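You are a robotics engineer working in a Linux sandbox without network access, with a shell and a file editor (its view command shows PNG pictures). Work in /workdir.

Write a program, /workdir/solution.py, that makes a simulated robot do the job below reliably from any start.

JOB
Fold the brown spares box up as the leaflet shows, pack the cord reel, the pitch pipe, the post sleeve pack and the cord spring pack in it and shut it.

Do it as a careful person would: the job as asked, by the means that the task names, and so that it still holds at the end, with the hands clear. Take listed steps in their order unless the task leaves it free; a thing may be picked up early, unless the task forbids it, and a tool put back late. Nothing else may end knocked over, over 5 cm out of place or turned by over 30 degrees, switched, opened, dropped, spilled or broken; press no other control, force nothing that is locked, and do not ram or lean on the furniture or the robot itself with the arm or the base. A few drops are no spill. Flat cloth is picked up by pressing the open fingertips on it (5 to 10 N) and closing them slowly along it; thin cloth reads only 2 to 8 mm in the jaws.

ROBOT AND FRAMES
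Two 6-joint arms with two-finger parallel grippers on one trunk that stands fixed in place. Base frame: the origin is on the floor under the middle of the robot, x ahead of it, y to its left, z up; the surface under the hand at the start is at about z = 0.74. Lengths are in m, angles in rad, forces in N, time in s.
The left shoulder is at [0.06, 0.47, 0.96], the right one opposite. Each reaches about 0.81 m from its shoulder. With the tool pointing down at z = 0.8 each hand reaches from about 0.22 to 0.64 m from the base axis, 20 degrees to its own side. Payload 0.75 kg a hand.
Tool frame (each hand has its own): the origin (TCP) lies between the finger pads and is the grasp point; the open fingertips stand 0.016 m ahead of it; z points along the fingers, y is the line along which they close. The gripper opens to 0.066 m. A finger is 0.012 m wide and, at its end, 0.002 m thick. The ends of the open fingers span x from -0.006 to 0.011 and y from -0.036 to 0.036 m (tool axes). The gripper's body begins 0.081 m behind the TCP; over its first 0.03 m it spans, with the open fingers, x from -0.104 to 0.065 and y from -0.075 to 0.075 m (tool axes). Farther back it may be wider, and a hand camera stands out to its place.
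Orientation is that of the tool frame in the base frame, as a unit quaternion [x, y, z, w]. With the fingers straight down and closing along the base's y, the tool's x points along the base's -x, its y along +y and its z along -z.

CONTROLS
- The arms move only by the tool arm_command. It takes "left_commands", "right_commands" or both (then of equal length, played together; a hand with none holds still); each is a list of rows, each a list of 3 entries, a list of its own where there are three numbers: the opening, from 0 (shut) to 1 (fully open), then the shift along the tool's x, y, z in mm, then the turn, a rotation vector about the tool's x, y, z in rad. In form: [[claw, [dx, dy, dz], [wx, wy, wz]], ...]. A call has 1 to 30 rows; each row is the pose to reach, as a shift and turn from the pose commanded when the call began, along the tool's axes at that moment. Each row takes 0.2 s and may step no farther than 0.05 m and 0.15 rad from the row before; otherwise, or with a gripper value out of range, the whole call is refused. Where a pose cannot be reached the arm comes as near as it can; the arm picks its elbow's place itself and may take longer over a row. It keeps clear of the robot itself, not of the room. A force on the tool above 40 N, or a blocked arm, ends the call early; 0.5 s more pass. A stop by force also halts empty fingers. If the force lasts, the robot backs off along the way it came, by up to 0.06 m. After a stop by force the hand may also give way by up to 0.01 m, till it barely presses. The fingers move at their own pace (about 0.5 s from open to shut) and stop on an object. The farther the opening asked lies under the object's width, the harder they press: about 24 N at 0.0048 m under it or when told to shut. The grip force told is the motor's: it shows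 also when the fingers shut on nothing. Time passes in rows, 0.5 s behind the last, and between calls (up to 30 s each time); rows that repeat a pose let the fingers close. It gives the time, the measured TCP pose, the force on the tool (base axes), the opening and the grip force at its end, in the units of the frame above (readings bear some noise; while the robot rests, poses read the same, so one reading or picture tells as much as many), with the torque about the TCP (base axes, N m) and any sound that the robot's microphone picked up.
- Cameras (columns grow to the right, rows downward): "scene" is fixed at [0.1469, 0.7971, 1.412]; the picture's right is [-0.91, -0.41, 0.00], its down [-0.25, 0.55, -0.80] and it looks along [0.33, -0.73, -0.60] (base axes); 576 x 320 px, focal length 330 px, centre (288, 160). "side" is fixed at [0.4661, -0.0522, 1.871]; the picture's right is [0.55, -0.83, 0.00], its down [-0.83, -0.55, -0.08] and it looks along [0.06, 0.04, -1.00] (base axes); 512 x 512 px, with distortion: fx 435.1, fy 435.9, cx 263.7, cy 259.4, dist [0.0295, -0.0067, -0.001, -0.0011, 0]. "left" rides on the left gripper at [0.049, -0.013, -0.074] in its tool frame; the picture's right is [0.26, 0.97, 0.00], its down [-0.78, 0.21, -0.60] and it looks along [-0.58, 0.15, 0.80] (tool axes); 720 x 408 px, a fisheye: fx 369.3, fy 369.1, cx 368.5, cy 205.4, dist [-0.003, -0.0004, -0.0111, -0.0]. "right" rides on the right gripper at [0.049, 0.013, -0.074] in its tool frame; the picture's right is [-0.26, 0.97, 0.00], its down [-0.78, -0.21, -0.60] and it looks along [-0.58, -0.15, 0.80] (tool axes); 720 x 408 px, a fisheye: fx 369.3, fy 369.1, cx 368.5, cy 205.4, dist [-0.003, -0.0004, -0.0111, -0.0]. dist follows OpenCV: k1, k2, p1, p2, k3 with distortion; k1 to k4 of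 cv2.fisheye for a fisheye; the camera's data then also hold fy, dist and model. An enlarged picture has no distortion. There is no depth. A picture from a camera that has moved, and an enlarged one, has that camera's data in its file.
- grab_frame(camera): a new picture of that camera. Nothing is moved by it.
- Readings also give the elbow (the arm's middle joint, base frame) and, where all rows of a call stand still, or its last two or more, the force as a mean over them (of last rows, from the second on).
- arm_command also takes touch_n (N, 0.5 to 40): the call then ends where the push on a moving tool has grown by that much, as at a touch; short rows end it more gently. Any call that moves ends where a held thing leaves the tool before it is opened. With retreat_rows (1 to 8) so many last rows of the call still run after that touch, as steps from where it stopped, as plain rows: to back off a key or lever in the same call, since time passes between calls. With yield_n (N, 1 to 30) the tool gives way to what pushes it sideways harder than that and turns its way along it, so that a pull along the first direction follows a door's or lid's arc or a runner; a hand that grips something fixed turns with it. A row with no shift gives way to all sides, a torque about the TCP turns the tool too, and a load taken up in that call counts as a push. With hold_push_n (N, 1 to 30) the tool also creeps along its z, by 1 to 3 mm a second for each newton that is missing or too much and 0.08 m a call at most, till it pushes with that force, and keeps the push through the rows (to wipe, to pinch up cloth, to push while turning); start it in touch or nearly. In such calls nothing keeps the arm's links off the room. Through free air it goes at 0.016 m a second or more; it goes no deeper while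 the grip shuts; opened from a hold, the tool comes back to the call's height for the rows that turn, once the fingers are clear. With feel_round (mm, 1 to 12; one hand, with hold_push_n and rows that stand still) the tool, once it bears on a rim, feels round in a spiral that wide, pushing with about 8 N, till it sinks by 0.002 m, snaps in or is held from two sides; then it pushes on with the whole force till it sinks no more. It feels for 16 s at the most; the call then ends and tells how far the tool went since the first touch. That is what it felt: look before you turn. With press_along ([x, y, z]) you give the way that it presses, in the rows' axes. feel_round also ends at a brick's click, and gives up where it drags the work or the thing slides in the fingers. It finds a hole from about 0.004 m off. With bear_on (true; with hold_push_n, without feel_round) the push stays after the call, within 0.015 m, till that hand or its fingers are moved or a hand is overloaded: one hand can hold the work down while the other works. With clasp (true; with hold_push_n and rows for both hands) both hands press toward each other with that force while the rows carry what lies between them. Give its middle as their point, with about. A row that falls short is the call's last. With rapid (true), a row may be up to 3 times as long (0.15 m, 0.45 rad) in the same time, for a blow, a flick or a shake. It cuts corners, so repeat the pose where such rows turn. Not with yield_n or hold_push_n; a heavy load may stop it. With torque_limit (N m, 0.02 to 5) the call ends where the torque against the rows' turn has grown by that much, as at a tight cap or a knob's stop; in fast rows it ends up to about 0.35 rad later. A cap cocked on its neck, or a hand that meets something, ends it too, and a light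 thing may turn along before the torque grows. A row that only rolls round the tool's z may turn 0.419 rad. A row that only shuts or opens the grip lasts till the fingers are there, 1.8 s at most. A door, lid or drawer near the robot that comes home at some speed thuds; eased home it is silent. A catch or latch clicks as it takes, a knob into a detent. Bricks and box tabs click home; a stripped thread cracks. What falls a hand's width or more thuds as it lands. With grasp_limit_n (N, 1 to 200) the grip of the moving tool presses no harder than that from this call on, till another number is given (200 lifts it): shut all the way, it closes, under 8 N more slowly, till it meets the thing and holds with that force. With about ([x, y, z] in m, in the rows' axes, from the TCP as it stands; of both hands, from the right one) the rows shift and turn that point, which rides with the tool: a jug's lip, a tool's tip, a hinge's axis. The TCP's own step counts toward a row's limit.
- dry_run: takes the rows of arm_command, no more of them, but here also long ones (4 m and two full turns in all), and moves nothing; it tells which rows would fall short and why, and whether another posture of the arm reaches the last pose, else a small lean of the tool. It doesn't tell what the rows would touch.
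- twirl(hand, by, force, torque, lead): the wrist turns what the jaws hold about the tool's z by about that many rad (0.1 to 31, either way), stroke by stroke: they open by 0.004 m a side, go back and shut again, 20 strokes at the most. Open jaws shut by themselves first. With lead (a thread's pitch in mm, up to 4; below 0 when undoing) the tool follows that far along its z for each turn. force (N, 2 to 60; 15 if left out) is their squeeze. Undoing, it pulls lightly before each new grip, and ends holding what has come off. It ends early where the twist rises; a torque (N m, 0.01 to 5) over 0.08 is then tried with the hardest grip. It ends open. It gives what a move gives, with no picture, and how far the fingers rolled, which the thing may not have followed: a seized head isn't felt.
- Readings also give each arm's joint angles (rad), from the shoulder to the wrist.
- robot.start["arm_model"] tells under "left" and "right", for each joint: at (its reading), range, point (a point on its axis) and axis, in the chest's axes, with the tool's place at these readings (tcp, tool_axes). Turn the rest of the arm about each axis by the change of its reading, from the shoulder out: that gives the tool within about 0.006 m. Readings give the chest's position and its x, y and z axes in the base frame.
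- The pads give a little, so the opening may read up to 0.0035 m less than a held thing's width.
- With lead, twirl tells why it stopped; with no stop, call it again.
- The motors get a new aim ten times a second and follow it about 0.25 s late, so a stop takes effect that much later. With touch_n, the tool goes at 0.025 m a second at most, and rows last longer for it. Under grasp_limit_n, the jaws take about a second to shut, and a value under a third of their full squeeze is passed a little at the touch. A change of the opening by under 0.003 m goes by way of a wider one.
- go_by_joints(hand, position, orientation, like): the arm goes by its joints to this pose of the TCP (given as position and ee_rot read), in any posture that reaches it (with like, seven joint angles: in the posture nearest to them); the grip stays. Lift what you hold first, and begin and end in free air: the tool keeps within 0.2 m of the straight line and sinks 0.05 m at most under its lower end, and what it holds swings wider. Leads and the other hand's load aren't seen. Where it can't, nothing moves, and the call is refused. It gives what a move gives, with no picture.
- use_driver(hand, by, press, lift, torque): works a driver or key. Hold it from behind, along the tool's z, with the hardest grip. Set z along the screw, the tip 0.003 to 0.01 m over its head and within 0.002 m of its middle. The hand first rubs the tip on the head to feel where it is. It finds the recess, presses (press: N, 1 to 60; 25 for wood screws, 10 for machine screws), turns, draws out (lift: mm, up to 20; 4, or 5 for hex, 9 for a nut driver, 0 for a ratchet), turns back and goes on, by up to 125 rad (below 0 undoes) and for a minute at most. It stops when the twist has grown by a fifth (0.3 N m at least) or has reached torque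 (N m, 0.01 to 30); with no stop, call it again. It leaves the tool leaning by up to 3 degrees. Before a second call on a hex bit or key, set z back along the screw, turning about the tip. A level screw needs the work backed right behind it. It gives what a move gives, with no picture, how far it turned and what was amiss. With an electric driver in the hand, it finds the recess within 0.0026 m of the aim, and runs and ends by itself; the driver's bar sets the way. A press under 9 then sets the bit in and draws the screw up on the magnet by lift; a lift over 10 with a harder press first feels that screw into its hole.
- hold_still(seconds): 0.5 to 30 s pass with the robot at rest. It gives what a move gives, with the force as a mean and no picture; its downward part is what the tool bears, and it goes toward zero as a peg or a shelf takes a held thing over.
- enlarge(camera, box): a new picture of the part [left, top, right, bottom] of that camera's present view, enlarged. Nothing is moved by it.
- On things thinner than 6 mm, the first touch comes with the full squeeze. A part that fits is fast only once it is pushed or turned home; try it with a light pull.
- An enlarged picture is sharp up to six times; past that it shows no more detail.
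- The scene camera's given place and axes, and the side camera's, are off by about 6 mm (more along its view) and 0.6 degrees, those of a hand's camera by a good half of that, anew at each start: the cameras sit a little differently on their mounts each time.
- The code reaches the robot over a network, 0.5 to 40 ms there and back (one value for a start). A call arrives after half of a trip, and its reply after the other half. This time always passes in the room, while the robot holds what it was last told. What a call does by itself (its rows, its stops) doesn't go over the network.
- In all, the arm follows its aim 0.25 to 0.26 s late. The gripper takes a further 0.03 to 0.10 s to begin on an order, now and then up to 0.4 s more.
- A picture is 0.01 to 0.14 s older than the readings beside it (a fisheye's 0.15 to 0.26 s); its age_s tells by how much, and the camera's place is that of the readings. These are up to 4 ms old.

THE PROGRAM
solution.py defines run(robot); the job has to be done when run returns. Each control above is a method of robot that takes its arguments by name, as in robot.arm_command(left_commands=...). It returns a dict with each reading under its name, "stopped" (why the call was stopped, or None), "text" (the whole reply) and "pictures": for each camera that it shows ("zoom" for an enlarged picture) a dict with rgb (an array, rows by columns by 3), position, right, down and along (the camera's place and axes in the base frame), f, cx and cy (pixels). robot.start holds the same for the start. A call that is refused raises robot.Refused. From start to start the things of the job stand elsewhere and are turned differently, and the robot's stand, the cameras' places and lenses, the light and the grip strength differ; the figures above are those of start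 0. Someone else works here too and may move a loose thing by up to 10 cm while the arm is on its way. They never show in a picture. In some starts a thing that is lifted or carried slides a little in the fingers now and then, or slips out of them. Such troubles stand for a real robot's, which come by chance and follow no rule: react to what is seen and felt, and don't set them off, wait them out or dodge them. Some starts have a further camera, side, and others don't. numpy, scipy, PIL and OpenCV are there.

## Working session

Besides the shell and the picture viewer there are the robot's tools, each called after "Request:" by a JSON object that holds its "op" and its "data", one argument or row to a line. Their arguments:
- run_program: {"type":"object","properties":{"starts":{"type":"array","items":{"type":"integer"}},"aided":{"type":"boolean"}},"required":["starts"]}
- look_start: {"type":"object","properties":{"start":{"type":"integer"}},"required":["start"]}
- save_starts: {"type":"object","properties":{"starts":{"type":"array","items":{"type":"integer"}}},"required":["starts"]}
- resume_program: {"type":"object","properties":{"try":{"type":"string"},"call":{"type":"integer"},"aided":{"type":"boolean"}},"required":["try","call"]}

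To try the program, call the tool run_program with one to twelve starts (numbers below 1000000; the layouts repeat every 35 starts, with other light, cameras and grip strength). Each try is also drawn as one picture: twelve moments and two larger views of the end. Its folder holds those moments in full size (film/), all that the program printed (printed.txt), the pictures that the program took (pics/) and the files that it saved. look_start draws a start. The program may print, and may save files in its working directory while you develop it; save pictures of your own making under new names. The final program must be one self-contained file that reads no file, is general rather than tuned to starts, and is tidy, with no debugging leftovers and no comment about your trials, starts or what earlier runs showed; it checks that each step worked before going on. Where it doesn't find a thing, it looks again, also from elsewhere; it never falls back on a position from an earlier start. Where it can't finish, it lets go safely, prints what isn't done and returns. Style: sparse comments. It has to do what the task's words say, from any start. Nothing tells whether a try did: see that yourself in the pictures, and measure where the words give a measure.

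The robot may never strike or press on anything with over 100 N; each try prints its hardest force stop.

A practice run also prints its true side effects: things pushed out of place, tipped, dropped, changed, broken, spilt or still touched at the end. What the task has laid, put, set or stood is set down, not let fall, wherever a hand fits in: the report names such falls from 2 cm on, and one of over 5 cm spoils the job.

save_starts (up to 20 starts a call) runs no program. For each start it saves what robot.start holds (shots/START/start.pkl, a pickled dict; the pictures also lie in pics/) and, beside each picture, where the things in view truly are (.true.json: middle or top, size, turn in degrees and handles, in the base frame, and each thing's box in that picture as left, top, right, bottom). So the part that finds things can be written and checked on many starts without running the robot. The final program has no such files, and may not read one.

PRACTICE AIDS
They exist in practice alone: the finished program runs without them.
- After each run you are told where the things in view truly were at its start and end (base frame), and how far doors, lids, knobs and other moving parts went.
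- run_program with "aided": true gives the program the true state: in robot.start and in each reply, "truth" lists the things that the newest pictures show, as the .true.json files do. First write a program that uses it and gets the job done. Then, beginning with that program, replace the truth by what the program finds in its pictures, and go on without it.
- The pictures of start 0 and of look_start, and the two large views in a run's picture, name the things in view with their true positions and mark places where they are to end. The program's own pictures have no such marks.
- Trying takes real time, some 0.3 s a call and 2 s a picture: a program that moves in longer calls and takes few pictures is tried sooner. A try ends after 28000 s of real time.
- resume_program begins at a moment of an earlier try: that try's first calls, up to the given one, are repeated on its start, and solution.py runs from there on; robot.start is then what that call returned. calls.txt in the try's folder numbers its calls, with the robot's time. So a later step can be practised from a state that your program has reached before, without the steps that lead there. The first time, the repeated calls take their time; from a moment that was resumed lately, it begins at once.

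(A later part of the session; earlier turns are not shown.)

```bash
cd /workdir; wc -l src/*; cat build.sh; cat src/g_job.py
```

```text
   73 src/a_base.py
  390 src/b_arm.py
  121 src/c_box.py
  334 src/d_view.py
  541 src/e_fold.py
  144 src/f_pack.py
  289 src/g_job.py
 1892 total
# build.sh: the self-contained program from src
cat src/*.py | grep -v '^ *self\.note\|^ *self\.score = ' > final.py && python3 -m py_compile final.py && python3 -m pyflakes final.py 2>/dev/null; grep -n "note" final.py; wc -l final.py
# ---------------------------------------------------------------- the job

# x, y towards the front wall and turn of the box for each part of the work
FOLDING, BENDING, PACKING = (0.411, 0.028, 1.5), (0.373, -0.014, -7), (0.39, 0, 90)
LIFTING = {1: (0.4, 0.02, 1), -1: (0.419, 0.04, 2.5)}
STANDING = {1: (0.411, 0.05, 3), -1: (0.421, 0.035, 1.5)}
NEARBY = A(sorted(product((0, -1, 1), (0, -1, 1), (0, -1, 1, -2, 2)), key=np.linalg.norm))
PLACING_ERRORS = NEARBY[:7] * [0.005, 0.008, 2]
# x, y, z, heading, lean and roll of the left hand; the right one mirrors it
SURVEY = [(0.30, 0.44, 1.04, 0, -5, 15), (0.27, 0.20, 1.04, 10, 0, 15), (0.36, 0.30, 1.04, 70, -5, 15)]
SIGHTS = [(0.415, 0.17, 1.03, -90, -5, 15), (0.33, 0.16, 0.95, 0, 0, 0), (0.30, 0.17, 0.88, -40, 25, 20),
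          (0.45, 0.20, 0.86, -100, 30, -25), (0.40, 0.17, 0.93, -30, 10, 100), (0.36, 0.15, 0.84, -30, 0, -20)]


def both(rig, x, y, z, heading, lean, roll, middle=0.0):
    return {a: Goal(A([x, middle + y * a.side, z]), leaning(heading * a.side, lean, roll * a.side), 1) for a in rig.arms}


def eye_at(arm, p, heading, lean):
    """The goal that brings a hand's camera to p."""
    R = leaning(heading, lean, 15 * arm.side)
    return Goal(arm.within_reach(p - R @ [0.046, -0.013 * arm.side, -0.09], R), R, 1)


class Job(Packer):
    todo = 'finding the blank'

    def free_height(self):
        return max(0.12, self.box.outlines()[:, 2].max() - TABLE + 0.05) if self.box else 0.12

    def survey(self, higher=0.0):
        """Views of the whole table."""
        rig, views = self.rig, []
        rig.rise(*rig.arms, height=self.free_height())
        for k, (x, y, z, *turn) in enumerate(SURVEY):
            views += rig.look_from(both(rig, x + higher / 2, y, z + higher, *turn))
            if k < 2:
                views.append(rig.overview(GRID[::20, ::20].reshape(-1, 3)))
        return views

    def calibrate(self, views, reaches):
        """Looks at the flat blank from many postures to learn the errors of joints and cameras."""
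        rig = self.rig
        for sight in SIGHTS:
            views += rig.look_from(both(rig, *sight, np.clip(0.6 * self.box.at(0, 70)[1], -0.04, 0.04)))
            if sight[2] == 0.88:
                views.append(rig.overview(self.box.outlines() * 1.2 - self.box.at(0, 70) * 0.2))
        self.box, errors, misses = calibrate(views, roughly(views, self.box), rig.errors, reaches)
        good = len(misses) > 500 and np.median(misses) < 0.8
        if good:
            rig.errors = errors
            for arm in rig.arms:
                arm.correct(errors[arm.name])
                arm.sight = past_fingers([v for v in views if v.arm is arm])
        self.note_cal(views, misses)
        return good

    def find_blank(self):
        for higher in 0, 0.03, -0.04:
            views = self.survey(higher)
            self.box = find_box(views, Box([0, 0, 0]))
            if misfit(views, self.box) < 0.3 and self.calibrate(views, (40, 30, 20, 12, 6, 4)):
                return views
        raise Failed('the blank is not found')

    def find(self, item, views=None):
        for higher in 0, 0.03, -0.04:
            if item.find(views or self.survey(higher)):
                return
            views = None
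        raise Failed(f'the {item.name} is not found')

    def sights(self, higher):
        """Where the hands look at the box from."""
        box, up = self.box, Z * higher
        if abs(box.along(0, 1)[0]) > 0.7:
            return {a: eye_at(a, A([0.33, 0.21 * a.side, 1.13]) + up, -75 * a.side, 0) for a in self.rig.arms}
        ahead, back = bearing(box.along(0, 1)), bearing(box.along(0, -1))
        if self.free_height() > 0.16:
            return {self.front: eye_at(self.front, box.at(0, -175, 390) + up, ahead, 10),
                    self.back: eye_at(self.back, box.at(-150, 110, 420) + up, bearing(box.along(1, 0)), -10)}
        box = box.moved_to(*FOLDING) if abs(box.local(box.moved_to(*FOLDING).at(0, 0))[:2]).max() > 70 else box
        return {self.front: eye_at(self.front, box.at(0, -190, 380) + up, ahead, -5),
                self.back: eye_at(self.back, box.at(0, 210, 380) + up, back, -5)}

    def measure(self, loose=()):
        """Finds the box's place and the angles of the loose creases."""
        rig, views, expected = self.rig, [], self.box
        rig.rise(*rig.arms)
        for again in range(3):
            if again:
                views += self.survey(0.02 * (again - 1))
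                self.box = max(self.box, Box(find_box(views, self.box).state, self.box.mirror), key=partial(overlap, views))
            else:
                views += rig.look_from(self.sights(0))
                views.append(rig.overview(self.box.outlines() * 1.3 - self.box.at(0, 50) * 0.3))
            self.box, misses = exactly(views, roughly(views, self.box, loose), loose)
            for name in loose:
                if name.endswith('_ear') or name.endswith('_side') and self.box[name] > 45:
                    self.box = self.box.bent(**{name: plainest(views, self.box, name, expected[name])})
            self.note_fit(views, loose, misses)
            if misfit(views, self.box) < 0.04 and np.sum(misses < 1.5) > 60:
                return views
        raise Failed('the box is not seen as it should be')

    def attempt(self, what, action, loose=(), place=None):
        """Does a step and looks at the result. Gives the reason if it broke off."""
        reason = None
        if place:
            self.bring(place, action)
        self.todo = what
        try:
            action()
        except Failed as failure:
            reason = failure
            self.note_failed(failure)
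            self.rig.let_go(self.free_height())
        expected = self.box.lid_turn
        self.measure(loose)
        if abs(self.box.lid_turn - expected) > 25:
            self.measure(loose)
        return reason

    def repeat(self, what, action, done, loose=(), place=None, tries=3, mend=None):
        """Attempts a step again while the result falls short; mend comes between the attempts."""
        reason = None
        for k in range(tries):
            if done():
                return
            if k and mend:
                mend(reason)
            reason = self.attempt(what, action, loose, place)
        if not done():
            raise Failed(reason or 'it did not stay as it was put')

    def bring(self, place, step=None):
        """Moves the box to the place, unless the step that comes next is in reach already."""
        shift, spread = (self.slide, [0.012, 0.02, 8]) if self.box['front_wall'] > 60 else (self.drag, [0.004, 0.012, 2])

        def there():
            if step:
                return self.reaches(step, self.box)
            return np.all(np.abs(self.box.pose - self.box.moved_to(*place).pose) < [0.015, 0.02, 0.08])

        def move():
            best, most = self.box.moved_to(*place), 0
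            for offset in NEARBY * spread if step else ():
                to, *off = (self.box.moved_to(*(place + offset + error)) for error in PLACING_ERRORS)
                if self.reaches(step, to) and self.reaches(partial(shift, to), self.box):
                    margin = 1 + sum(self.reaches(step, box) for box in off)
                    if margin > most:
                        best, most = to, margin
                    if margin > len(off):
                        break
            shift(best)
        self.repeat('moving the box into reach', move, there, tries=6)

    def working_room(self):
        """The cells that the blank and the low parts of the hands will pass over."""
        to, mask = self.box.moved_to(*FOLDING), np.zeros(GRID.shape[:2], np.uint8)
        way = [self.box.changed((to.state - self.box.state) * share) for share in np.linspace(0, 1, 12)]
        for box in way + [to.moved_to(*place) for place in (*LIFTING.values(), *STANDING.values(), BENDING)]:
            mask |= painted(cells(box.outlines()), mask.shape)
        for place, *spans in (FOLDING, (35, 80), (-360, 0)), (FOLDING, (-170, 160), (-150, 150)), (BENDING, (5, 60), (0, 395)):
            cv2.fillConvexPoly(mask, cv2.convexHull(cells([to.moved_to(*place).at(*corner) for corner in product(*spans)])), 1)
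        return cv2.distanceTransform(1 - mask, cv2.DIST_L2, 5) * CELL

    def handle(self, item, what, action, done):
        self.todo, reason = what, None
        for _ in range(6):
            if item.p is None:
                self.find(item)
            if done():
                return
            was = item.p
            try:
                action()
            except Failed as failure:
                reason = failure
                self.note_failed(failure)
                self.rig.let_go(0.12)
                item.p = None if item.p is was else item.p
        raise Failed(reason or 'it did not stay where it was put')

    def clear_table(self, views):
        """Sets aside the things that lie in the way, or too far off to be taken from above."""
        for item in self.items:
            self.todo = f'finding the {item.name}'
            self.find(item, views)
        clearance = self.working_room()
        ground = from_above(views, lambda v: v.table, 0.01).astype(np.uint8)
        for item in self.items:
            cv2.circle(ground, cells(item.p).tolist(), 14, 1, -1)
        ground |= clearance == 0
        ground = cv2.morphologyEx(ground, cv2.MORPH_CLOSE, np.ones((3, 3)))
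        self.room = (cv2.distanceTransform(ground, cv2.DIST_L2, 5) * CELL > 0.055) & (GRID[..., 0] > 0.28)

        def clear(item):
            return clearance[tuple(cells(item.p)[::-1])] > item.size[0] / 2 + 0.012 and self.upright(item, 0.55)

        for item in sorted(self.items, key=lambda i: i.p[0]):
            self.handle(item, f'setting the {item.name} aside', partial(self.set_aside, item, self.room & (clearance > 0.06)),
                        partial(clear, item))

    def fold_tray(self):
        for side, name in SIDES.items():
            self.repeat(f'lifting the {name} side', partial(self.start_side, side), lambda: self.box[name + '_side'] > 4,
                        [name + '_side'], LIFTING[side], 5)
        for side, name in SIDES.items():
            self.repeat(f'folding the {name} side up', partial(self.fold_side, side), lambda: self.box[name + '_side'] > 79,
                        [name + '_side', ear_name(side, 1), ear_name(side, -1)], STANDING[side])
        self.fold_ears(-1)
        self.repeat('rolling the front wall over', self.roll_front, lambda: self.box['front_wall'] > 80, ['front_wall'], FOLDING)
        self.repeat('pressing the tabs home', self.press_tabs, lambda: self.pressed, tries=4)
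        self.fold_ears(1)

    def fold_ears(self, end):
        for side in SIDES:
            ear = ear_name(side, end)
            self.repeat(f'folding the {ear.replace("_", " ")} in', partial(self.fold_ear, side, end), lambda: self.box[ear] > 76,
                        [ear], FOLDING)

    def stand_lid(self):
        def standing_up():
            return self.box['back_wall'] > 25 and (self.box.on('lid', 0, 300)[2] > TABLE + 0.139 or self.box.lid_turn > 90)
        self.repeat('raising the back wall and the lid', self.raise_lid, standing_up, LID_PARTS[:3], BENDING, 4)

    def fold_in(self, panel, action, least, wanted):
        what = f'folding the {panel.replace("_", " ")} in'
        self.repeat(what, action, lambda: self.box[panel] > least, LID_PARTS, BENDING)
        if self.box[panel] < wanted:
            self.attempt(what, action, LID_PARTS, BENDING)

    def fold_lid(self, square=87):
        self.stand_lid()
        for side, name in SIDES.items():
            self.fold_in(name + '_wing', partial(self.bend_wing, side), 75, square)
        self.fold_in('flap', self.bend_flap, 45, 63)

    def inside(self, item):
        x, y, _ = self.box.local(item.p)
        return abs(x) < 80 and abs(y) < 70

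    def pack_one(self, item):
        if not self.upright(item, 0.565):
            away = np.abs(GRID[..., 1] - self.box.pose[1]) > 0.2
            return self.set_aside(item, self.room & away)
        self.put_in(item)
        if not item.find(self.measure()):
            item.p = None

    def pack(self):
        self.bring(PACKING)
        for item in self.items:
            self.handle(item, f'packing the {item.name}', partial(self.pack_one, item), partial(self.inside, item))
            item.packed = True

    def shut(self):
        def close():
            self.push_lid()
            self.tuck_flap()

        def mend(stuck):
            if self.box.lid_turn < 130:
                self.fold_lid(90 if stuck else 83)

        self.fold_lid(0)
        self.repeat('shutting the lid', close, lambda: self.box.lid_turn > 174, LID_PARTS, BENDING, 4, mend)

    def begin(self):
        self.clear_table(self.find_blank())
        self.bring(FOLDING)
        self.todo = 'measuring the blank'
        if not self.calibrate([], (15, 8, 5, 4)):
            raise Failed('its outline is not seen well enough')

    def work(self):
        for part in self.begin, self.fold_tray, self.fold_lid, self.pack, self.shut:
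            part()


def run(robot):
    job = Job(robot)
    try:
        job.work()
        print('Done: the box is folded, packed and shut.')
    except (Failed, robot.Refused) as failure:
        print(f'Not done: {job.todo} and all that follows it ({failure}).')
        job.rig.let_go(job.free_height())
```

```bash
cd /workdir; cat src/e_fold.py
```

```text
# ---------------------------------------------------------------- folding

def ear_name(side, end):
    return f'{SIDES[side]}_{"back" if end > 0 else "front"}_ear'


def easiest(arm, path, slants=(0,)):
    """Of the ways (sign, slant) to hold the jaws, the one that keeps the arm best off its limits along path(way)."""
    def strain(way):
        joints = [arm.solve(g.p, g.R) for g in path(way)]
        if any(q is None for q in joints) or np.abs(np.diff(joints, axis=0)).max(initial=0) > 1.6:
            return 9
        room = min(np.minimum(joints - Q_LOW, Q_HIGH - joints).min(), *(15 * off_platform(arm.body(q)) - 0.21 for q in joints))
        return 0.3 * abs(way[1] - slants[0]) + 0.01 * np.abs(joints).max(0)[5] - min(room, 0.25)
    return min(product((1, -1), slants), key=strain)


def tip_extent(R, way):
    return 0.006 * abs(way @ R[:, 0]) + 0.002 * abs(way @ R[:, 1])


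def touching_with(R, way, p):
    """Where the tip is when its corner that is foremost along way is at p."""
    return p - R[:, :2] @ (np.sign(way @ R[:, :2]) * [0.006, 0.0015])


def standing(p, R):
    """Where the tip is when its lowest corner is at p."""
    return p + Z * tip_extent(R, Z)


def reaching(arm, points):
    """A nearly upright hand that reaches all the points."""
    way = np.mean(points, 0) - arm.shoulder
    for roll, lean in product((0, 45, -45, 90, -90, 135, -135), sorted(range(-20, 50, 5), key=lambda lean: abs(lean - 11))):
        R = leaning(bearing(way), lean, roll)
        if all(arm.easy(p + Z * up, R) is not None for p in points for up in (0, 0.12)):
            return R
    raise Failed(f'the {arm.name} hand does not reach {points[0].round(3)}')


def pinching(box, panel, spot, way, grip, back):
    """The goal of jaws that lie either side of a panel, drawn back from the spot by so many mm."""
    sign, slant = way
    R = frame(box.way(panel, slant, -1), box.way(panel, 0, 0, sign))
    return Goal(box.on(panel, *spot) - R[:, 2] * back * MM, R, grip)


class Hook:
    """A hand whose fingers close across a crease. Places are those of the outer finger's pad, from the crease."""

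    def __init__(self, arm, crease, out, slant, lean, length):
        self.arm, self.crease, self.out, self.slant = arm, crease, out, slant
        self.roll = {}
        for self.sign in (1, -1):
            self.lean(lean)
            q = arm.solve(self.at(length, 0).p, self.R)
            self.roll[self.sign] = 9 if q is None else abs(q[5])
        self.sign = min(self.roll, key=self.roll.get)
        self.lean(lean)

    def lean(self, degrees):
        self.R = rot(cross(self.out, Z) * -rad(degrees)) @ frame(self.slant - Z, self.out * self.sign)

    def at(self, outward, up, opening=66, force=None):
        pad = standing(self.crease + (self.out * outward + Z * up) * MM, self.R)
        return Goal(pad - self.R[:, 1] * self.sign * opening * MM / 2, self.R, opening / 66, force)

    def measured(self):
        p, R = self.arm.pose
        pad = p + R[:, 1] * self.sign * self.arm.width / 2 - Z * tip_extent(R, Z) - self.crease
        return pad @ self.out / MM, pad[2] / MM


class Folder:
    """The moves that fold the box. Each begins and ends with the hands free."""
    pressed = False

    def __init__(self, robot):
        self.rig, self.box = Rig(robot), None

    @property
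    def front(self):
        return self.rig.right if self.box.mirror > 0 else self.rig.left

    @property
    def back(self):
        return self.rig.left if self.box.mirror > 0 else self.rig.right

    def approach(self, goals, height=0.1):
        """Brings the hands close, then makes sure that the box has stayed where it was."""
        self.rig.travel(goals, height)
        self.rig.settle(*goals)
        if not self.rig.sees(self.box, goals):
            raise Failed('the box has moved')

    def reaches(self, step, placed):
        rig, box = self.rig, self.box
        self.rig, self.box = Rehearsal(rig), placed
        try:
            step()
            return True
        except Failed:
            return False
        finally:
            self.rig, self.box = rig, box

    def drag(self, to):
        """Draws the blank over the table under two fingertips."""
        box, rig = self.box, self.rig
        spots = {self.front: (0, -20), self.back: (0, 240)}
        turns = {a: reaching(a, [box.at(*s, 3), to.at(*s, 3)]) for a, s in spots.items()}

        pull = {a: unit(to.at(*s) - box.at(*s)) * 2.5 for a, s in spots.items()}
        far = max(np.linalg.norm(to.at(*s) - box.at(*s)) for s in spots.values())

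        def on(share):
            b = box.changed((to.state - box.state) * share)
            return {a: [Goal(standing(b.at(*s, 3), turns[a]), force=pull[a] * (share > 0) - Z * 6.5)] for a, s in spots.items()}

        self.approach({a: Goal(box.at(*s, 20), turns[a], 0) for a, s in spots.items()})
        rig.move(on(0), speed=0.05, wait=1)
        self.note('pressed', self.front, None)
        self.note('pressed', self.back)
        for gone in [d for d in (0.006, 0.016, *np.arange(0.035, far, 0.03)) if d < far - 0.004] + [far, far]:
            rig.move(on(gone / far), speed=0.05)
            self.note('dragged', self.front, None)
            self.note('dragged', self.back, None)
            for a in spots:
                pull[a] += np.clip((a.aim[0] - a.pose[0]) * [500, 500, 0], -2.5, 2.5)
        rig.rise(*spots)
        self.box = to

    def hold(self, arm, spot, heading, lean):
        """The goal above the spot where a hand will hold the card down."""
        self.holder, self.spot = arm, self.box.at(*spot, 3)
        return {arm: Goal(self.spot + Z * 0.015, self.box.leaning(heading, lean), 0)}

    def bear(self, force=10, against=0):
        return [Goal(standing(self.spot, self.holder.aim[1]), force=against - Z * force)]

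    def start_side(self, side):
        """Pinches a back ear across its width, one finger in the slit, and turns the side up enough to leave a gap."""
        box, rig, arm = self.box, self.rig, self.back
        hook = Hook(arm, box.at(side * 96.5, 109), box.along(side, 0), box.along(0, -0.45 - 0.25 * side), 6.5, 50)
        self.approach({arm: hook.at(56.5, 12, 52), **self.hold(self.front, (side * 55, -45), 90, 35)})
        rig.move({arm: [hook.at(56.5, 0, 45.8, -Z)], self.holder: self.bear(0) + self.bear(9)}, speed=0.03, wait=1, grasp_limit_n=30)
        self.note('down', arm, None)
        rig.move({arm: [hook.at(48, 0, 45.8, -Z - hook.out * 5)]}, speed=0.03, wait=1)
        self.note('edge', arm, None)
        hook.lean(-1)
        rig.move({arm: [hook.at(48.5, 0, 45.8, -Z * 3 - hook.out * 2)]}, speed=0.03, wait=1)
        self.note('level', arm, None)
        hook.lean(0)
        held = hook.at(48.8, 0, 45.6)
        rig.go(arm, held.p, held.R, 39 / 66, -Z * 2, wait=3)
        self.note('shut', arm, None)
        if not rig.holds(arm, 42, 48):
            rig.go(arm, grip=48.5 / 66, force=0 * Z, wait=2, grasp_limit_n=200)
            raise Failed('the finger did not find the slit')

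        def rolled(degrees, opening):
            at, turn = box.at(side * 96.5, 0, 1.5), rot(cross(hook.out, Z) * rad(degrees))
            return Goal(at + turn @ (held.p - at), turn @ held.R, opening / 66, 0 * Z)

        rig.move({arm: [rolled(5, 39)]}, speed=0.02)
        rig.move({arm: [rolled(17, 39), rolled(29, 39)]}, speed=0.05, wait=5)
        self.note('rolled', arm)
        rig.move({arm: [rolled(20, 39), rolled(11, 39)]}, speed=0.06)
        rig.move({arm: [rolled(11, 48.5)]}, wait=2, grasp_limit_n=200)
        rig.go(arm, arm.aim[0] + Z * 0.015, speed=0.05)
        rig.rise(*rig.arms)
        self.box = box.bent(**{SIDES[side] + '_side': 8})

    def fold_side(self, side):
        """Hooks a side that stands a little off the table and lays it over, while the other hand holds the card down."""
        box, rig, name, length = self.box, self.rig, SIDES[side] + '_side', 50.8
        if side > 0:
            arm, y, slant, holding = self.front, -55, 0.5, self.hold(self.back, (-30, 0), -90, 40)
        else:
            arm, y, slant, holding = self.back, 25, -0.2, self.hold(self.front, (40, -40), 90, 40)
        top, force, seconds = (160, 7, 6) if box[name] < 60 else (166, 10, 9)
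        hook = Hook(arm, box.at(side * 96.5, y), box.along(side, 0), box.along(0, slant), 10, length)
        self.approach({arm: hook.at(length + 7, 20), **holding})

        def behind(angle, r, force):
            c, s = np.cos(rad(angle)), np.sin(rad(angle))
            return hook.at(r * c + 1.5 * s, r * s + 1.5 - 1.5 * c, force=force * (Z * c - hook.out * s))

        push = -hook.out * 5
        path = [hook.at(length + 7, 1.5), hook.at(length - 1, 1.5, force=push)]
        rig.move({arm: path, self.holder: self.bear(0) + self.bear(13, -push / 2)}, speed=0.04)
        path = [hook.at(length * np.cos(rad(a)) - 1, length * np.sin(rad(a)) - low, force=push + Z) for a, low in ((20, 7), (35, 8), (50, 10))]
        rig.move({arm: path}, speed=0.04)
        self.note('50', arm)
        path = [behind(angle, length - 12, 4) for angle in range(70, top, 15)] + [behind(top, length - 12, force)]
        rig.move({arm: path, self.holder: self.bear(13, -push / 2) * 4 + self.bear(10)}, speed=0.06, wait=int(seconds * 5))
        self.note('top', arm)
        rig.move({arm: [behind(angle, length - 10, 0) for angle in (140, 120, 100, 75)]}, speed=0.1)
        rig.rise(*rig.arms)
        self.box = box.bent(**{name: 88})

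    def fold_ear(self, side, end):
        """Turns an ear round its corner and pinches it towards its wall. Left short of square, it would jam the end wall."""
        box, rig = self.box, self.rig
        arm, name = self.back if end > 0 else self.front, ear_name(side, end)
        holding = self.hold(self.front, (0, -15), 90, 22) if end > 0 else self.hold(self.back, (0, 45), -90, 38)
        hook = Hook(arm, box.at(side * 96.5, end * 83.3), box.along(side, 0), box.along(0, -end * (0.65 + 0.15 * end)), 0, 0)

        def goals(*places):
            path = [hook.at(outer, 10 if opening == 66 else 13, opening) for outer, _, opening in places]
            return [Goal(g.p + box.along(0, end * place[1]) * MM, g.R, g.grip) for g, place in zip(path, places)]

        fresh, start = box[name] < 60, min(44, 33 - 36 * np.tan(rad(box[name])))
        self.approach({arm: goals((start, 36, 66) if fresh else (8, 62, 50))[0], **holding})
        rig.move({self.holder: self.bear(0) + self.bear(11)}, speed=0.05)
        if fresh:
            rig.move({arm: goals((min(0, start), 42, 66), (-25, 36, 66), (-40, 18, 66), (-42, -7, 66))}, speed=0.06, wait=2)
            self.note('105', arm)
            rig.move({arm: goals((-40, 62, 66), (8, 62, 50))}, speed=0.1)
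            self.note('back', arm)
        rig.move({arm: goals((8, 0, 48), (6, -15, 40), (4, -28, 32), (2, -36, 19.5 - 1.5 * end if fresh else 15))}, speed=0.06, wait=26)
        self.note('pinch', arm)
        rig.move({arm: goals((5, -25, 36), (8, 0, 48), (8, 30, 48))}, speed=0.1)
        rig.rise(*rig.arms)
        self.box = box.bent(**{name: 92})

    def roll_front(self, x=55):
        """Lifts the tray by a side to get under the front panel, then raises it and rolls the inner wall over the ears."""
        box, rig, arm = self.box, self.rig, self.front
        hook = Hook(arm, box.at(x, -86.6), box.along(0, -1), 0 * Z, 45, 107)
        wall = Hook(self.back, box.at(96.5, 35), box.along(1, 0), box.along(0, -0.8), 0, 0)

        def way(degrees):
            return A([np.cos(rad(degrees)), np.sin(rad(degrees))])

        def inner(wall, top, roll, s):
            return A([0, 1.5]) + 50.9 * way(wall) + 6.8 * way(wall + top) + s * way(wall + roll) + 1.5 * way(wall + roll - 90)

        def behind(wall, top, roll, opening):
            tip = inner(wall, top, roll, 49) - 12 * way(max(wall + roll, 66))
            return hook.at(*(tip - opening * way(135)), opening)

        def astride(top, roll, lean, s):
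            tip, across = inner(90, top, roll, s), way(-lean)
            corner = A([1.5, 53.5]) - tip
            opening = max((1.5 - tip[0]) / across[0], corner @ across - 0.08 * corner @ way(90 - lean))
            hook.lean(lean)
            return hook.at(*(tip + across * opening), opening, -Z * 3)

        flat = box['front_wall'] < 35
        self.approach({arm: hook.at(122, 12, 0) if flat else hook.at(54, 22, 66), self.back: wall.at(15, 28, 30)})
        rig.move({self.back: [wall.at(1.5, 28, 0)]}, wait=3)
        if flat:
            rig.move({self.back: [wall.at(1.5, 62, 0)]}, speed=0.05, wait=1)
            rig.move({arm: [hook.at(116, 7, 0), hook.at(100, 7, 0)]}, speed=0.05)
            self.note('under', arm)
            rig.move({arm: [behind(13, 4, 6, 0), behind(20, 6, 10, 0)], self.back: [wall.at(1.5, 40, 0), wall.at(1.5, 28, 0, -Z * 4)]}, speed=0.04)
            rig.move({arm: [behind(34, 9, 16, 0), behind(50, 10, 17, 0), behind(70, 10, 17, 20), behind(90, 10, 17, 40)]}, speed=0.05)
            self.note(17, arm)
            rig.move({arm: [behind(90, 35, 45, 52), behind(90, 62, 72, 60)]}, speed=0.05)
        else:
            rig.move({arm: [hook.at(24, 27), hook.at(13, 32), hook.at(1.5, 32)], self.back: [Goal(force=-Z * 4)]}, speed=0.05)
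        self.note(72, arm, pic=True)
        for top, roll, lean, s in (85, 96, 32, 40), (96, 120, 18, 43), (96, 140, 5, 45), (96, 155, -2, 46):
            rig.move({arm: [astride(top, roll, lean, s)]}, speed=0.05)
            self.note(roll, arm)
        hook.lean(-5)
        rig.move({arm: [hook.at(1.5, 11, 27, 0 * Z)]}, speed=0.05)
        self.squeeze_wall(hook, (8, 12, 16, 16))
        rig.move({arm: [hook.at(8, 14, 24, 0 * Z)], self.back: [wall.at(12, 28, 24, 0 * Z)]}, wait=3)
        self.note('open', arm)
        rig.rise(*rig.arms)
        self.box = box.bent(**{name: 90 for name in PANELS if 'front' in name or name.endswith(('side', 'top', 'inner_wall'))})

    def squeeze_wall(self, hook, pulls=()):
        """Squeezes the rolled wall and rocks the jaws, which draws the tabs over their slots and down.

        Where the grip is too weak for that, the arm adds a pull against the other hand."""
        rig, arm = self.rig, hook.arm
        hook.lean(5)
        rig.move({arm: [Goal(grip=0), Goal(hook.at(1.5, 11, 10).p, hook.R, force=0 * Z)]}, speed=0.03, wait=4)
        self.note('squeezed', arm)
        for pull in pulls:
            if rig.holds(arm, 0, 10):
                break
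            width, pull = arm.width / MM, unit((arm.aim[0] - self.back.aim[0]) * [1, 1, 0]) * pull
            hook.lean(-5)
            rig.move({arm: [Goal(grip=(width + 3.5) / 66), hook.at(3, 9, width + 3.5, 0 * Z)], self.back: [Goal(), Goal(force=-Z * 4)]}, speed=0.05)
            self.note('again', arm)
            rig.move({arm: [Goal(grip=0)]}, wait=1)
            hook.lean(8)
            rig.move({arm: [Goal(force=pull), Goal(hook.at(1.5, 9, 10).p, hook.R)], self.back: [Goal(force=-pull - Z * 4)]}, speed=0.04, wait=4)
            self.note('pulled', arm)
            self.note('holder', self.back, None)
        hook.lean(-7)
        eased = {self.back: [Goal(force=-Z * 4)]} if pulls else {}
        rig.move({arm: [Goal(R=hook.R, force=0 * Z), Goal(force=-Z * 6)], **eased}, speed=0.03, wait=2)
        self.note('rocked', arm)

    def press_tabs(self):
        box, rig, arm = self.box, self.rig, self.front
        top = box.at(0, -81, 54)
        along = Hook(arm, top, box.along(1, 0), 0 * Z, 0, 0)
        self.approach({arm: Goal(top + Z * 0.012, along.R, 0.6)})
        rig.move({arm: [Goal(top, force=-Z * 13)]}, speed=0.04, wait=6)
        self.note('press', arm)
        rig.rise(arm)
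        self.pressed = rig.clicks > 1
        if not self.pressed:
            across = Hook(arm, box.at(45, -86.6), box.along(0, -1), 0 * Z, 0, 0)
            self.approach({arm: across.at(12, 13, 34)})
            self.squeeze_wall(across)
            rig.move({arm: [across.at(8, 14, 24, 0 * Z)]}, wait=3)
            rig.rise(arm)

    def side_grasp(self, box, sign, force=0):
        R = frame(box.way('base', 0, 0.5, -1), box.way('base', sign, 0))
        return Goal(box.on('base', 96.5, -36, 28.5), R, 0, -Z * force)

    def take_side(self, later=(), sign=0):
        """The front hand takes the far side between its jaws, pointing to the lid, and bears down on it."""
        rig, arm = self.rig, self.front
        sign = sign or easiest(arm, lambda way: [self.side_grasp(b, way[0]) for b in (self.box, *later)])[0]
        grasp = self.side_grasp(self.box, sign)
        self.approach({arm: Goal(grasp.p, grasp.R, 0.55)})
        rig.move({arm: [grasp]}, wait=3)
        self.note('side taken', arm)
        if not rig.holds(arm, 1, 6):
            raise Failed('the side is not between the jaws')
        rig.go(arm, force=-Z * 5, speed=0.05)
        return sign

    def leave_side(self):
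        self.rig.go(self.front, force=0 * Z, speed=0.05)
        self.rig.go(self.front, grip=0.45, wait=3)
        self.rig.rise(self.front)

    def slide(self, to):
        """Moves the tray over the table by its far side."""
        way = [self.box.changed((to.state - self.box.state) * share) for share in np.linspace(0, 1, 7)]
        sign = self.take_side(way)
        self.rig.move({self.front: [self.side_grasp(b, sign) for b in way]}, speed=0.08, wait=1, carrying=True)
        self.box = to
        self.leave_side()

    def raise_lid(self):
        """Draws lid and back wall up by the flap and holds them till their creases have set. The tray is tipped to free a flat lid."""
        box, rig, arm = self.box, self.rig, self.back
        wall, lid, flap = (box[name] for name in LID_PARTS[:3])
        first = box.bent(base=np.clip(18 - 1.2 * wall - lid, 0, 18), flap=max(flap, 42 - wall - lid))
        if flap > 30:
            stages = [(0, max(wall, 50), max(lid, 22), 38), (0, 70, 26, 20)]
        else:
            stages = [(9, 0, 15, 28), (0, 3, 25, 12), (0, 20, 32, -4), (0, 42, 35, -18), (0, 64, 37, -32), (0, 86, 38, -45)]
        shapes = [box.bent(base=t, back_wall=w, lid=l, flap=f) for t, w, l, f in stages if w + l > wall + lid]
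        rest = box.bent(back_wall=45, lid=19, flap=flap - 10 if flap > 30 else -22)
        spot, slip = A([50 if first['base'] else -30, 322]), A([0, 0.12 * (first['flap'] - flap)])

        def holding(b, way, grip=0, back=0):
            return pinching(b, 'flap', spot + slip * (b is not first), way, grip, back)

        def side(b, force=0):
            return self.side_grasp(b, held, force)

        held = self.take_side(sign=box.mirror)
        way = easiest(arm, lambda way: [holding(first, way, back=60)] + [holding(b, way) for b in [first] + shapes], (0.27, 0.1, 0.45))
        ready = holding(first, way, 0.9, 60)
        over = first.on('flap', *spot) - first.bent(flap=flap).on('flap', *spot)
        rig.swing({arm: Goal(ready.p + Z * 0.1, ready.R, 0.9)})
        if first['base']:
            rig.move({self.front: [side(box.bent(base=first['base'] * share)) for share in (0.5, 1)]}, speed=0.06, carrying=True)
        rig.move({arm: [Goal(ready.p - over), Goal(holding(first, way).p - over)]})
        self.note('before', arm, pic=True)
        rig.move({arm: [Goal(grip=0.3), holding(first, way)]}, speed=0.03, wait=3)
        self.note('pinched', arm, pic=True)
        if not rig.holds(arm, 1, 12):
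            raise Failed('the flap is not between the jaws')
        for b in shapes:
            rig.move({arm: [holding(b, way)], self.front: [side(b, 0 if b['base'] else 6)]}, speed=0.08)
            self.note(f'{b["back_wall"]}', arm, pic=True)
        rig.go(arm, wait=35)
        self.note('held', arm, pic=True)
        rig.move({arm: [holding(b, way) for b in shapes[-2::-1] if b['back_wall'] > 55] + [holding(rest, way)]}, speed=0.1)
        rig.move({arm: [Goal(grip=0.6)]}, wait=2)
        rig.move({arm: [holding(rest, way, 0.6, 45)]})
        self.note('free', arm, pic=True)
        self.box = rest
        rig.rise(arm, height=0.28)
        self.leave_side()

    def bend(self, panel, spot, slants, stages, seconds, rest, away, slack=0):
        """Pinches a panel of the raised lid and turns it about its crease through the stages (hinge angles)."""
        box, rig, arm = self.box, self.rig, self.back

        def holding(b, way, grip=0, back=0):
            return pinching(b, panel, spot, way, grip, back)

        def coming(way):
            ready = holding(box, way, 1, 75)
            return [Goal(ready.p + box.along(0, 0.045, 0.05), ready.R, 1), ready, holding(box, way, 1)]

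        shapes = [box.bent(**stage) for stage in stages if stage[panel] > box[panel] + 5]
        way = easiest(arm, lambda way: coming(way) + [holding(b, way) for b in shapes], slants)
        rig.swing({arm: coming(way)[0]})
        rig.move({arm: coming(way)[1:]})
        self.note('before', arm, shape=box)
        rig.move({arm: [Goal(grip=0)]}, wait=4)
        self.note('pinched', arm)
        if not rig.holds(arm, 1, 12):
            raise Failed('the card is not between the jaws')
        rig.move({arm: [holding(b, way) for b in shapes]}, speed=0.08, wait=int(seconds * 5))
        self.note('bent', arm, pic=True, shape=shapes[-1])
        self.box = box.bent(**{panel: rest})
        back = [holding(b, way) for b in shapes[-2::-1] if b[panel] > rest + 10]
        rig.move({arm: back + [holding(self.box.bent(lid=box['lid'] - slack), way)]}, speed=0.1)
        rig.move({arm: [Goal(grip=0.5)]}, wait=2)
        rig.move({arm: [Goal(holding(self.box, way, back=back_off).p) for back_off in (0, away)]})
        self.note('free', arm, shape=self.box)

    def bend_wing(self, side):
        """Turns a wing in and then pinches it against the lid. Left short of square, it would land on the side."""
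        rig, arm, wing = self.rig, self.back, SIDES[side] + '_wing'
        fresh = self.box[wing] < 72
        self.take_side()
        if fresh:
            stages = [{wing: angle} for angle in (25, 50, 75, 95, 115, 135, 151)]
            self.bend(wing, (side * 125, 263), -side * A([0.5, 0.35, 0.65, 0.25]), stages, 4, 94, 60)
            rig.go(arm, arm.aim[0] + self.box.way('lid', 0, 1) * 0.05)

        def astride(way, angle, loose=0, aside=0, back=0):
            half = rad(180 - angle) / 2
            opening = 62 * np.sin(half) + 3 / np.cos(half) + loose
            spot = side * (99 + aside - 31 * np.cos(half)), 257
            return pinching(self.box.bent(**{wing: -np.degrees(half)}), wing, spot, way, opening / 66, back)

        def coming(way):
            return [astride(way, 90, 16, 40, 100), astride(way, 90, 16, 40), astride(way, 90, 16)]

        def closing(way):
            return [astride(way, angle) for angle in (95, 110, 125, 145, 160, 173.5)]

        way = easiest(arm, lambda way: coming(way) + closing(way), -side * A([0.25, 0.1, 0.4, 0]))
        rig.swing({arm: coming(way)[0]})
        rig.move({arm: coming(way)[1:]})
        self.note('beside', arm, pic=True)
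        rig.move({arm: closing(way)}, speed=0.035, wait=35)
        self.note('flat', arm, pic=True)
        leaving = (145, 3), (125, 6), (110, 10), (100, 18), (100, 18, 40), (100, 18, 40, 70)
        rig.move({arm: [astride(way, *stage) for stage in leaving]}, speed=0.1)
        self.box = self.box.bent(**{wing: 96})
        rig.rise(arm, height=0.26)
        self.leave_side()

    def bend_flap(self):
        wall, lid = self.box['back_wall'], self.box['lid']
        drop = max(0, wall + lid - 36)
        stages = [dict(flap=flap, back_wall=wall - drop * share * 0.1, lid=lid - drop * share * 0.9)
                  for flap, share in ((25, 0.12), (50, 0.32), (75, 0.55), (100, 0.77), (128, 1))]
        self.take_side()
        self.bend('flap', (-35, 316), (0.4, 0.5, 0.25, 0.1), stages, 9, 73, 42, 0.7 * drop)
        self.rig.rise(self.back, height=0.28)
        self.leave_side()

    def push_lid(self):
        """Pushes the lid over close to its crease, so that the back wall stands first; the other hand backs the box."""
        box, rig, arm = self.box, self.rig, self.back
        stop = Hook(self.front, box.at(0, -88), box.along(0, -1), 0 * Z, 52, 0)
        push = Hook(arm, box.at(0, 88), box.along(0, 1), 0 * Z, 45, 0)
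        clear = max(150, box.local(box.outlines())[:, 1].max() - 55)

        def pushing(wall, lid, up, force):
            shape = box.bent(back_wall=wall, lid=lid)
            return Goal(shape.on('lid', 0, 137.5 + up, 0), push.R, 0, shape.way('lid', 0, 0, 1) * force)

        def go_through(*stages):
            rig.move({arm: [pushing(*stage) for stage in stages], self.front: [Goal(force=box.along(0, s[3])) for s in stages]},
                     speed=0.04, wait=2)
            self.note('pushed', arm)
            self.note('stop', self.front)
            if rig.lag(arm, box.along(0, -1)) > 0.0095:
                rig.move({arm: [pushing(68, 37, 17, 0), push.at(63, 42, 0), push.at(65, 19, 0), push.at(clear, 19, 0)]}, speed=0.08)
                raise Failed('the lid does not go down between the sides')

        rig.swing({arm: push.at(clear + 20, 260, 0)})
        rig.move({arm: [push.at(clear, 100, 0)]})
        self.approach({self.front: stop.at(12, 30, 0), arm: push.at(clear, 10, 0)})
        rig.move({self.front: [stop.at(2, 30, 0)], arm: [push.at(clear - 55, 10, 0), push.at(65, 19, 0), push.at(63, 42, 0)]}, speed=0.1)
        self.note('behind', arm, pic=True)
        push.lean(50)
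        go_through((52, 32, 17, 1), (68, 37, 17, 2), (85, 41, 17, 3), (90, 45, 18, 4), (90, 54, 25, 4), (90, 62, 34, 3.5))
        go_through((90, 65, 50, 2.5), (90, 66, 64, 1.5), (90, 66, 58, 1))
        self.box = box.bent(back_wall=90, lid=66)

    def tuck_flap(self):
        """One jaw takes the lid over while the other turns the flap in; the second hand backs the box."""
        box, rig, arm = self.box, self.rig, self.front
        tuck = Hook(arm, box.at(0, -88), box.along(0, -1), 0 * Z, 15, 0)
        stop = Hook(self.back, box.at(0, 88), box.along(0, 1), 0 * Z, 50, 0)

        def on_lid(lid, behind, lean, opening, force):
            _, y, z = box.local(box.bent(lid=lid).on('lid', 0, 300.5 - behind, 0))
            tuck.lean(lean)
            return tuck.at(opening * np.cos(rad(lean)) - 88 - y, z - opening * np.sin(rad(lean)), opening, force)

        def astride(lid, flap, push=0, down=0):
            lean = max(6, lid - 63)
            across, deep = 37 * np.cos(rad(lean + 90 - lid)), 37 * np.sin(rad(lean + 90 - lid))
            ahead = ((deep - 1.5) * np.cos(rad(flap)) + 1.5) / np.sin(rad(flap))
            return on_lid(lid, across - ahead, lean, 37, box.along(0, push, -down))

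        rig.move({arm: [Goal(force=0 * Z), tuck.at(50, 40, 0), tuck.at(40, 135, 0), tuck.at(45, 190, 37), on_lid(42, 14, 6, 37, 0 * Z)]})
        rig.move({arm: [on_lid(52, 14, 6, 37, 0 * Z)]}, speed=0.06)
        rig.settle(arm, within=0.002)
        self.note('above', arm, pic=True, shape=box)
        rig.move({arm: [on_lid(60, 15, 6, 37, 0 * Z), astride(69, 45, 0, 0.5)]}, speed=0.06)
        self.note('caught', arm, pic=True)
        rig.move({self.back: [stop.at(-20, 85, 0, 0 * Z), stop.at(14, 62, 0), stop.at(10, 45, 0), stop.at(-1, 45, 0)]}, speed=0.08)
        self.note('backed', self.back)
        for lid, flap, force in (70, 85, 2.5), (70, 106, 4.5), (75, 108, 4.5), (80.5, 104, 4):
            rig.move({arm: [astride(lid, flap, force, 1)], self.back: [Goal(force=box.along(0, -force))]}, speed=0.04)
            self.note(f'{lid} {flap}', arm)
        rig.make_up(arm, -Z)
        self.note('deep', arm, pic=True)
        self.note('stop', self.back)
        down = -arm.force[2]
        rig.move({arm: [astride(80.5, 88, 0, down)], self.back: [Goal(force=0 * Z)]}, speed=0.02)
        self.note('eased', arm, pic=True)
        self.note('stop', self.back)
        rig.move({arm: [on_lid(83, 30, 0, 37, -Z * down)]}, speed=0.03)
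        self.note('turned', arm, pic=True)
        rig.move({arm: [on_lid(90.5, 33, -5, 37, -Z * 0.5)]}, speed=0.03)
        rig.make_up(arm, -Z)
        rig.move({arm: [Goal()]}, wait=40)
        self.note('pressed', arm, pic=True)
        rig.move({arm: [on_lid(80, 33, -5, 37, 0 * Z)], self.back: [stop.at(12, 46, 0)]}, speed=0.04)
        self.note('free', arm, pic=True)
        rig.rise(*rig.arms, height=0.12)
        self.box = box.bent(back_wall=89, lid=91, flap=88)
```

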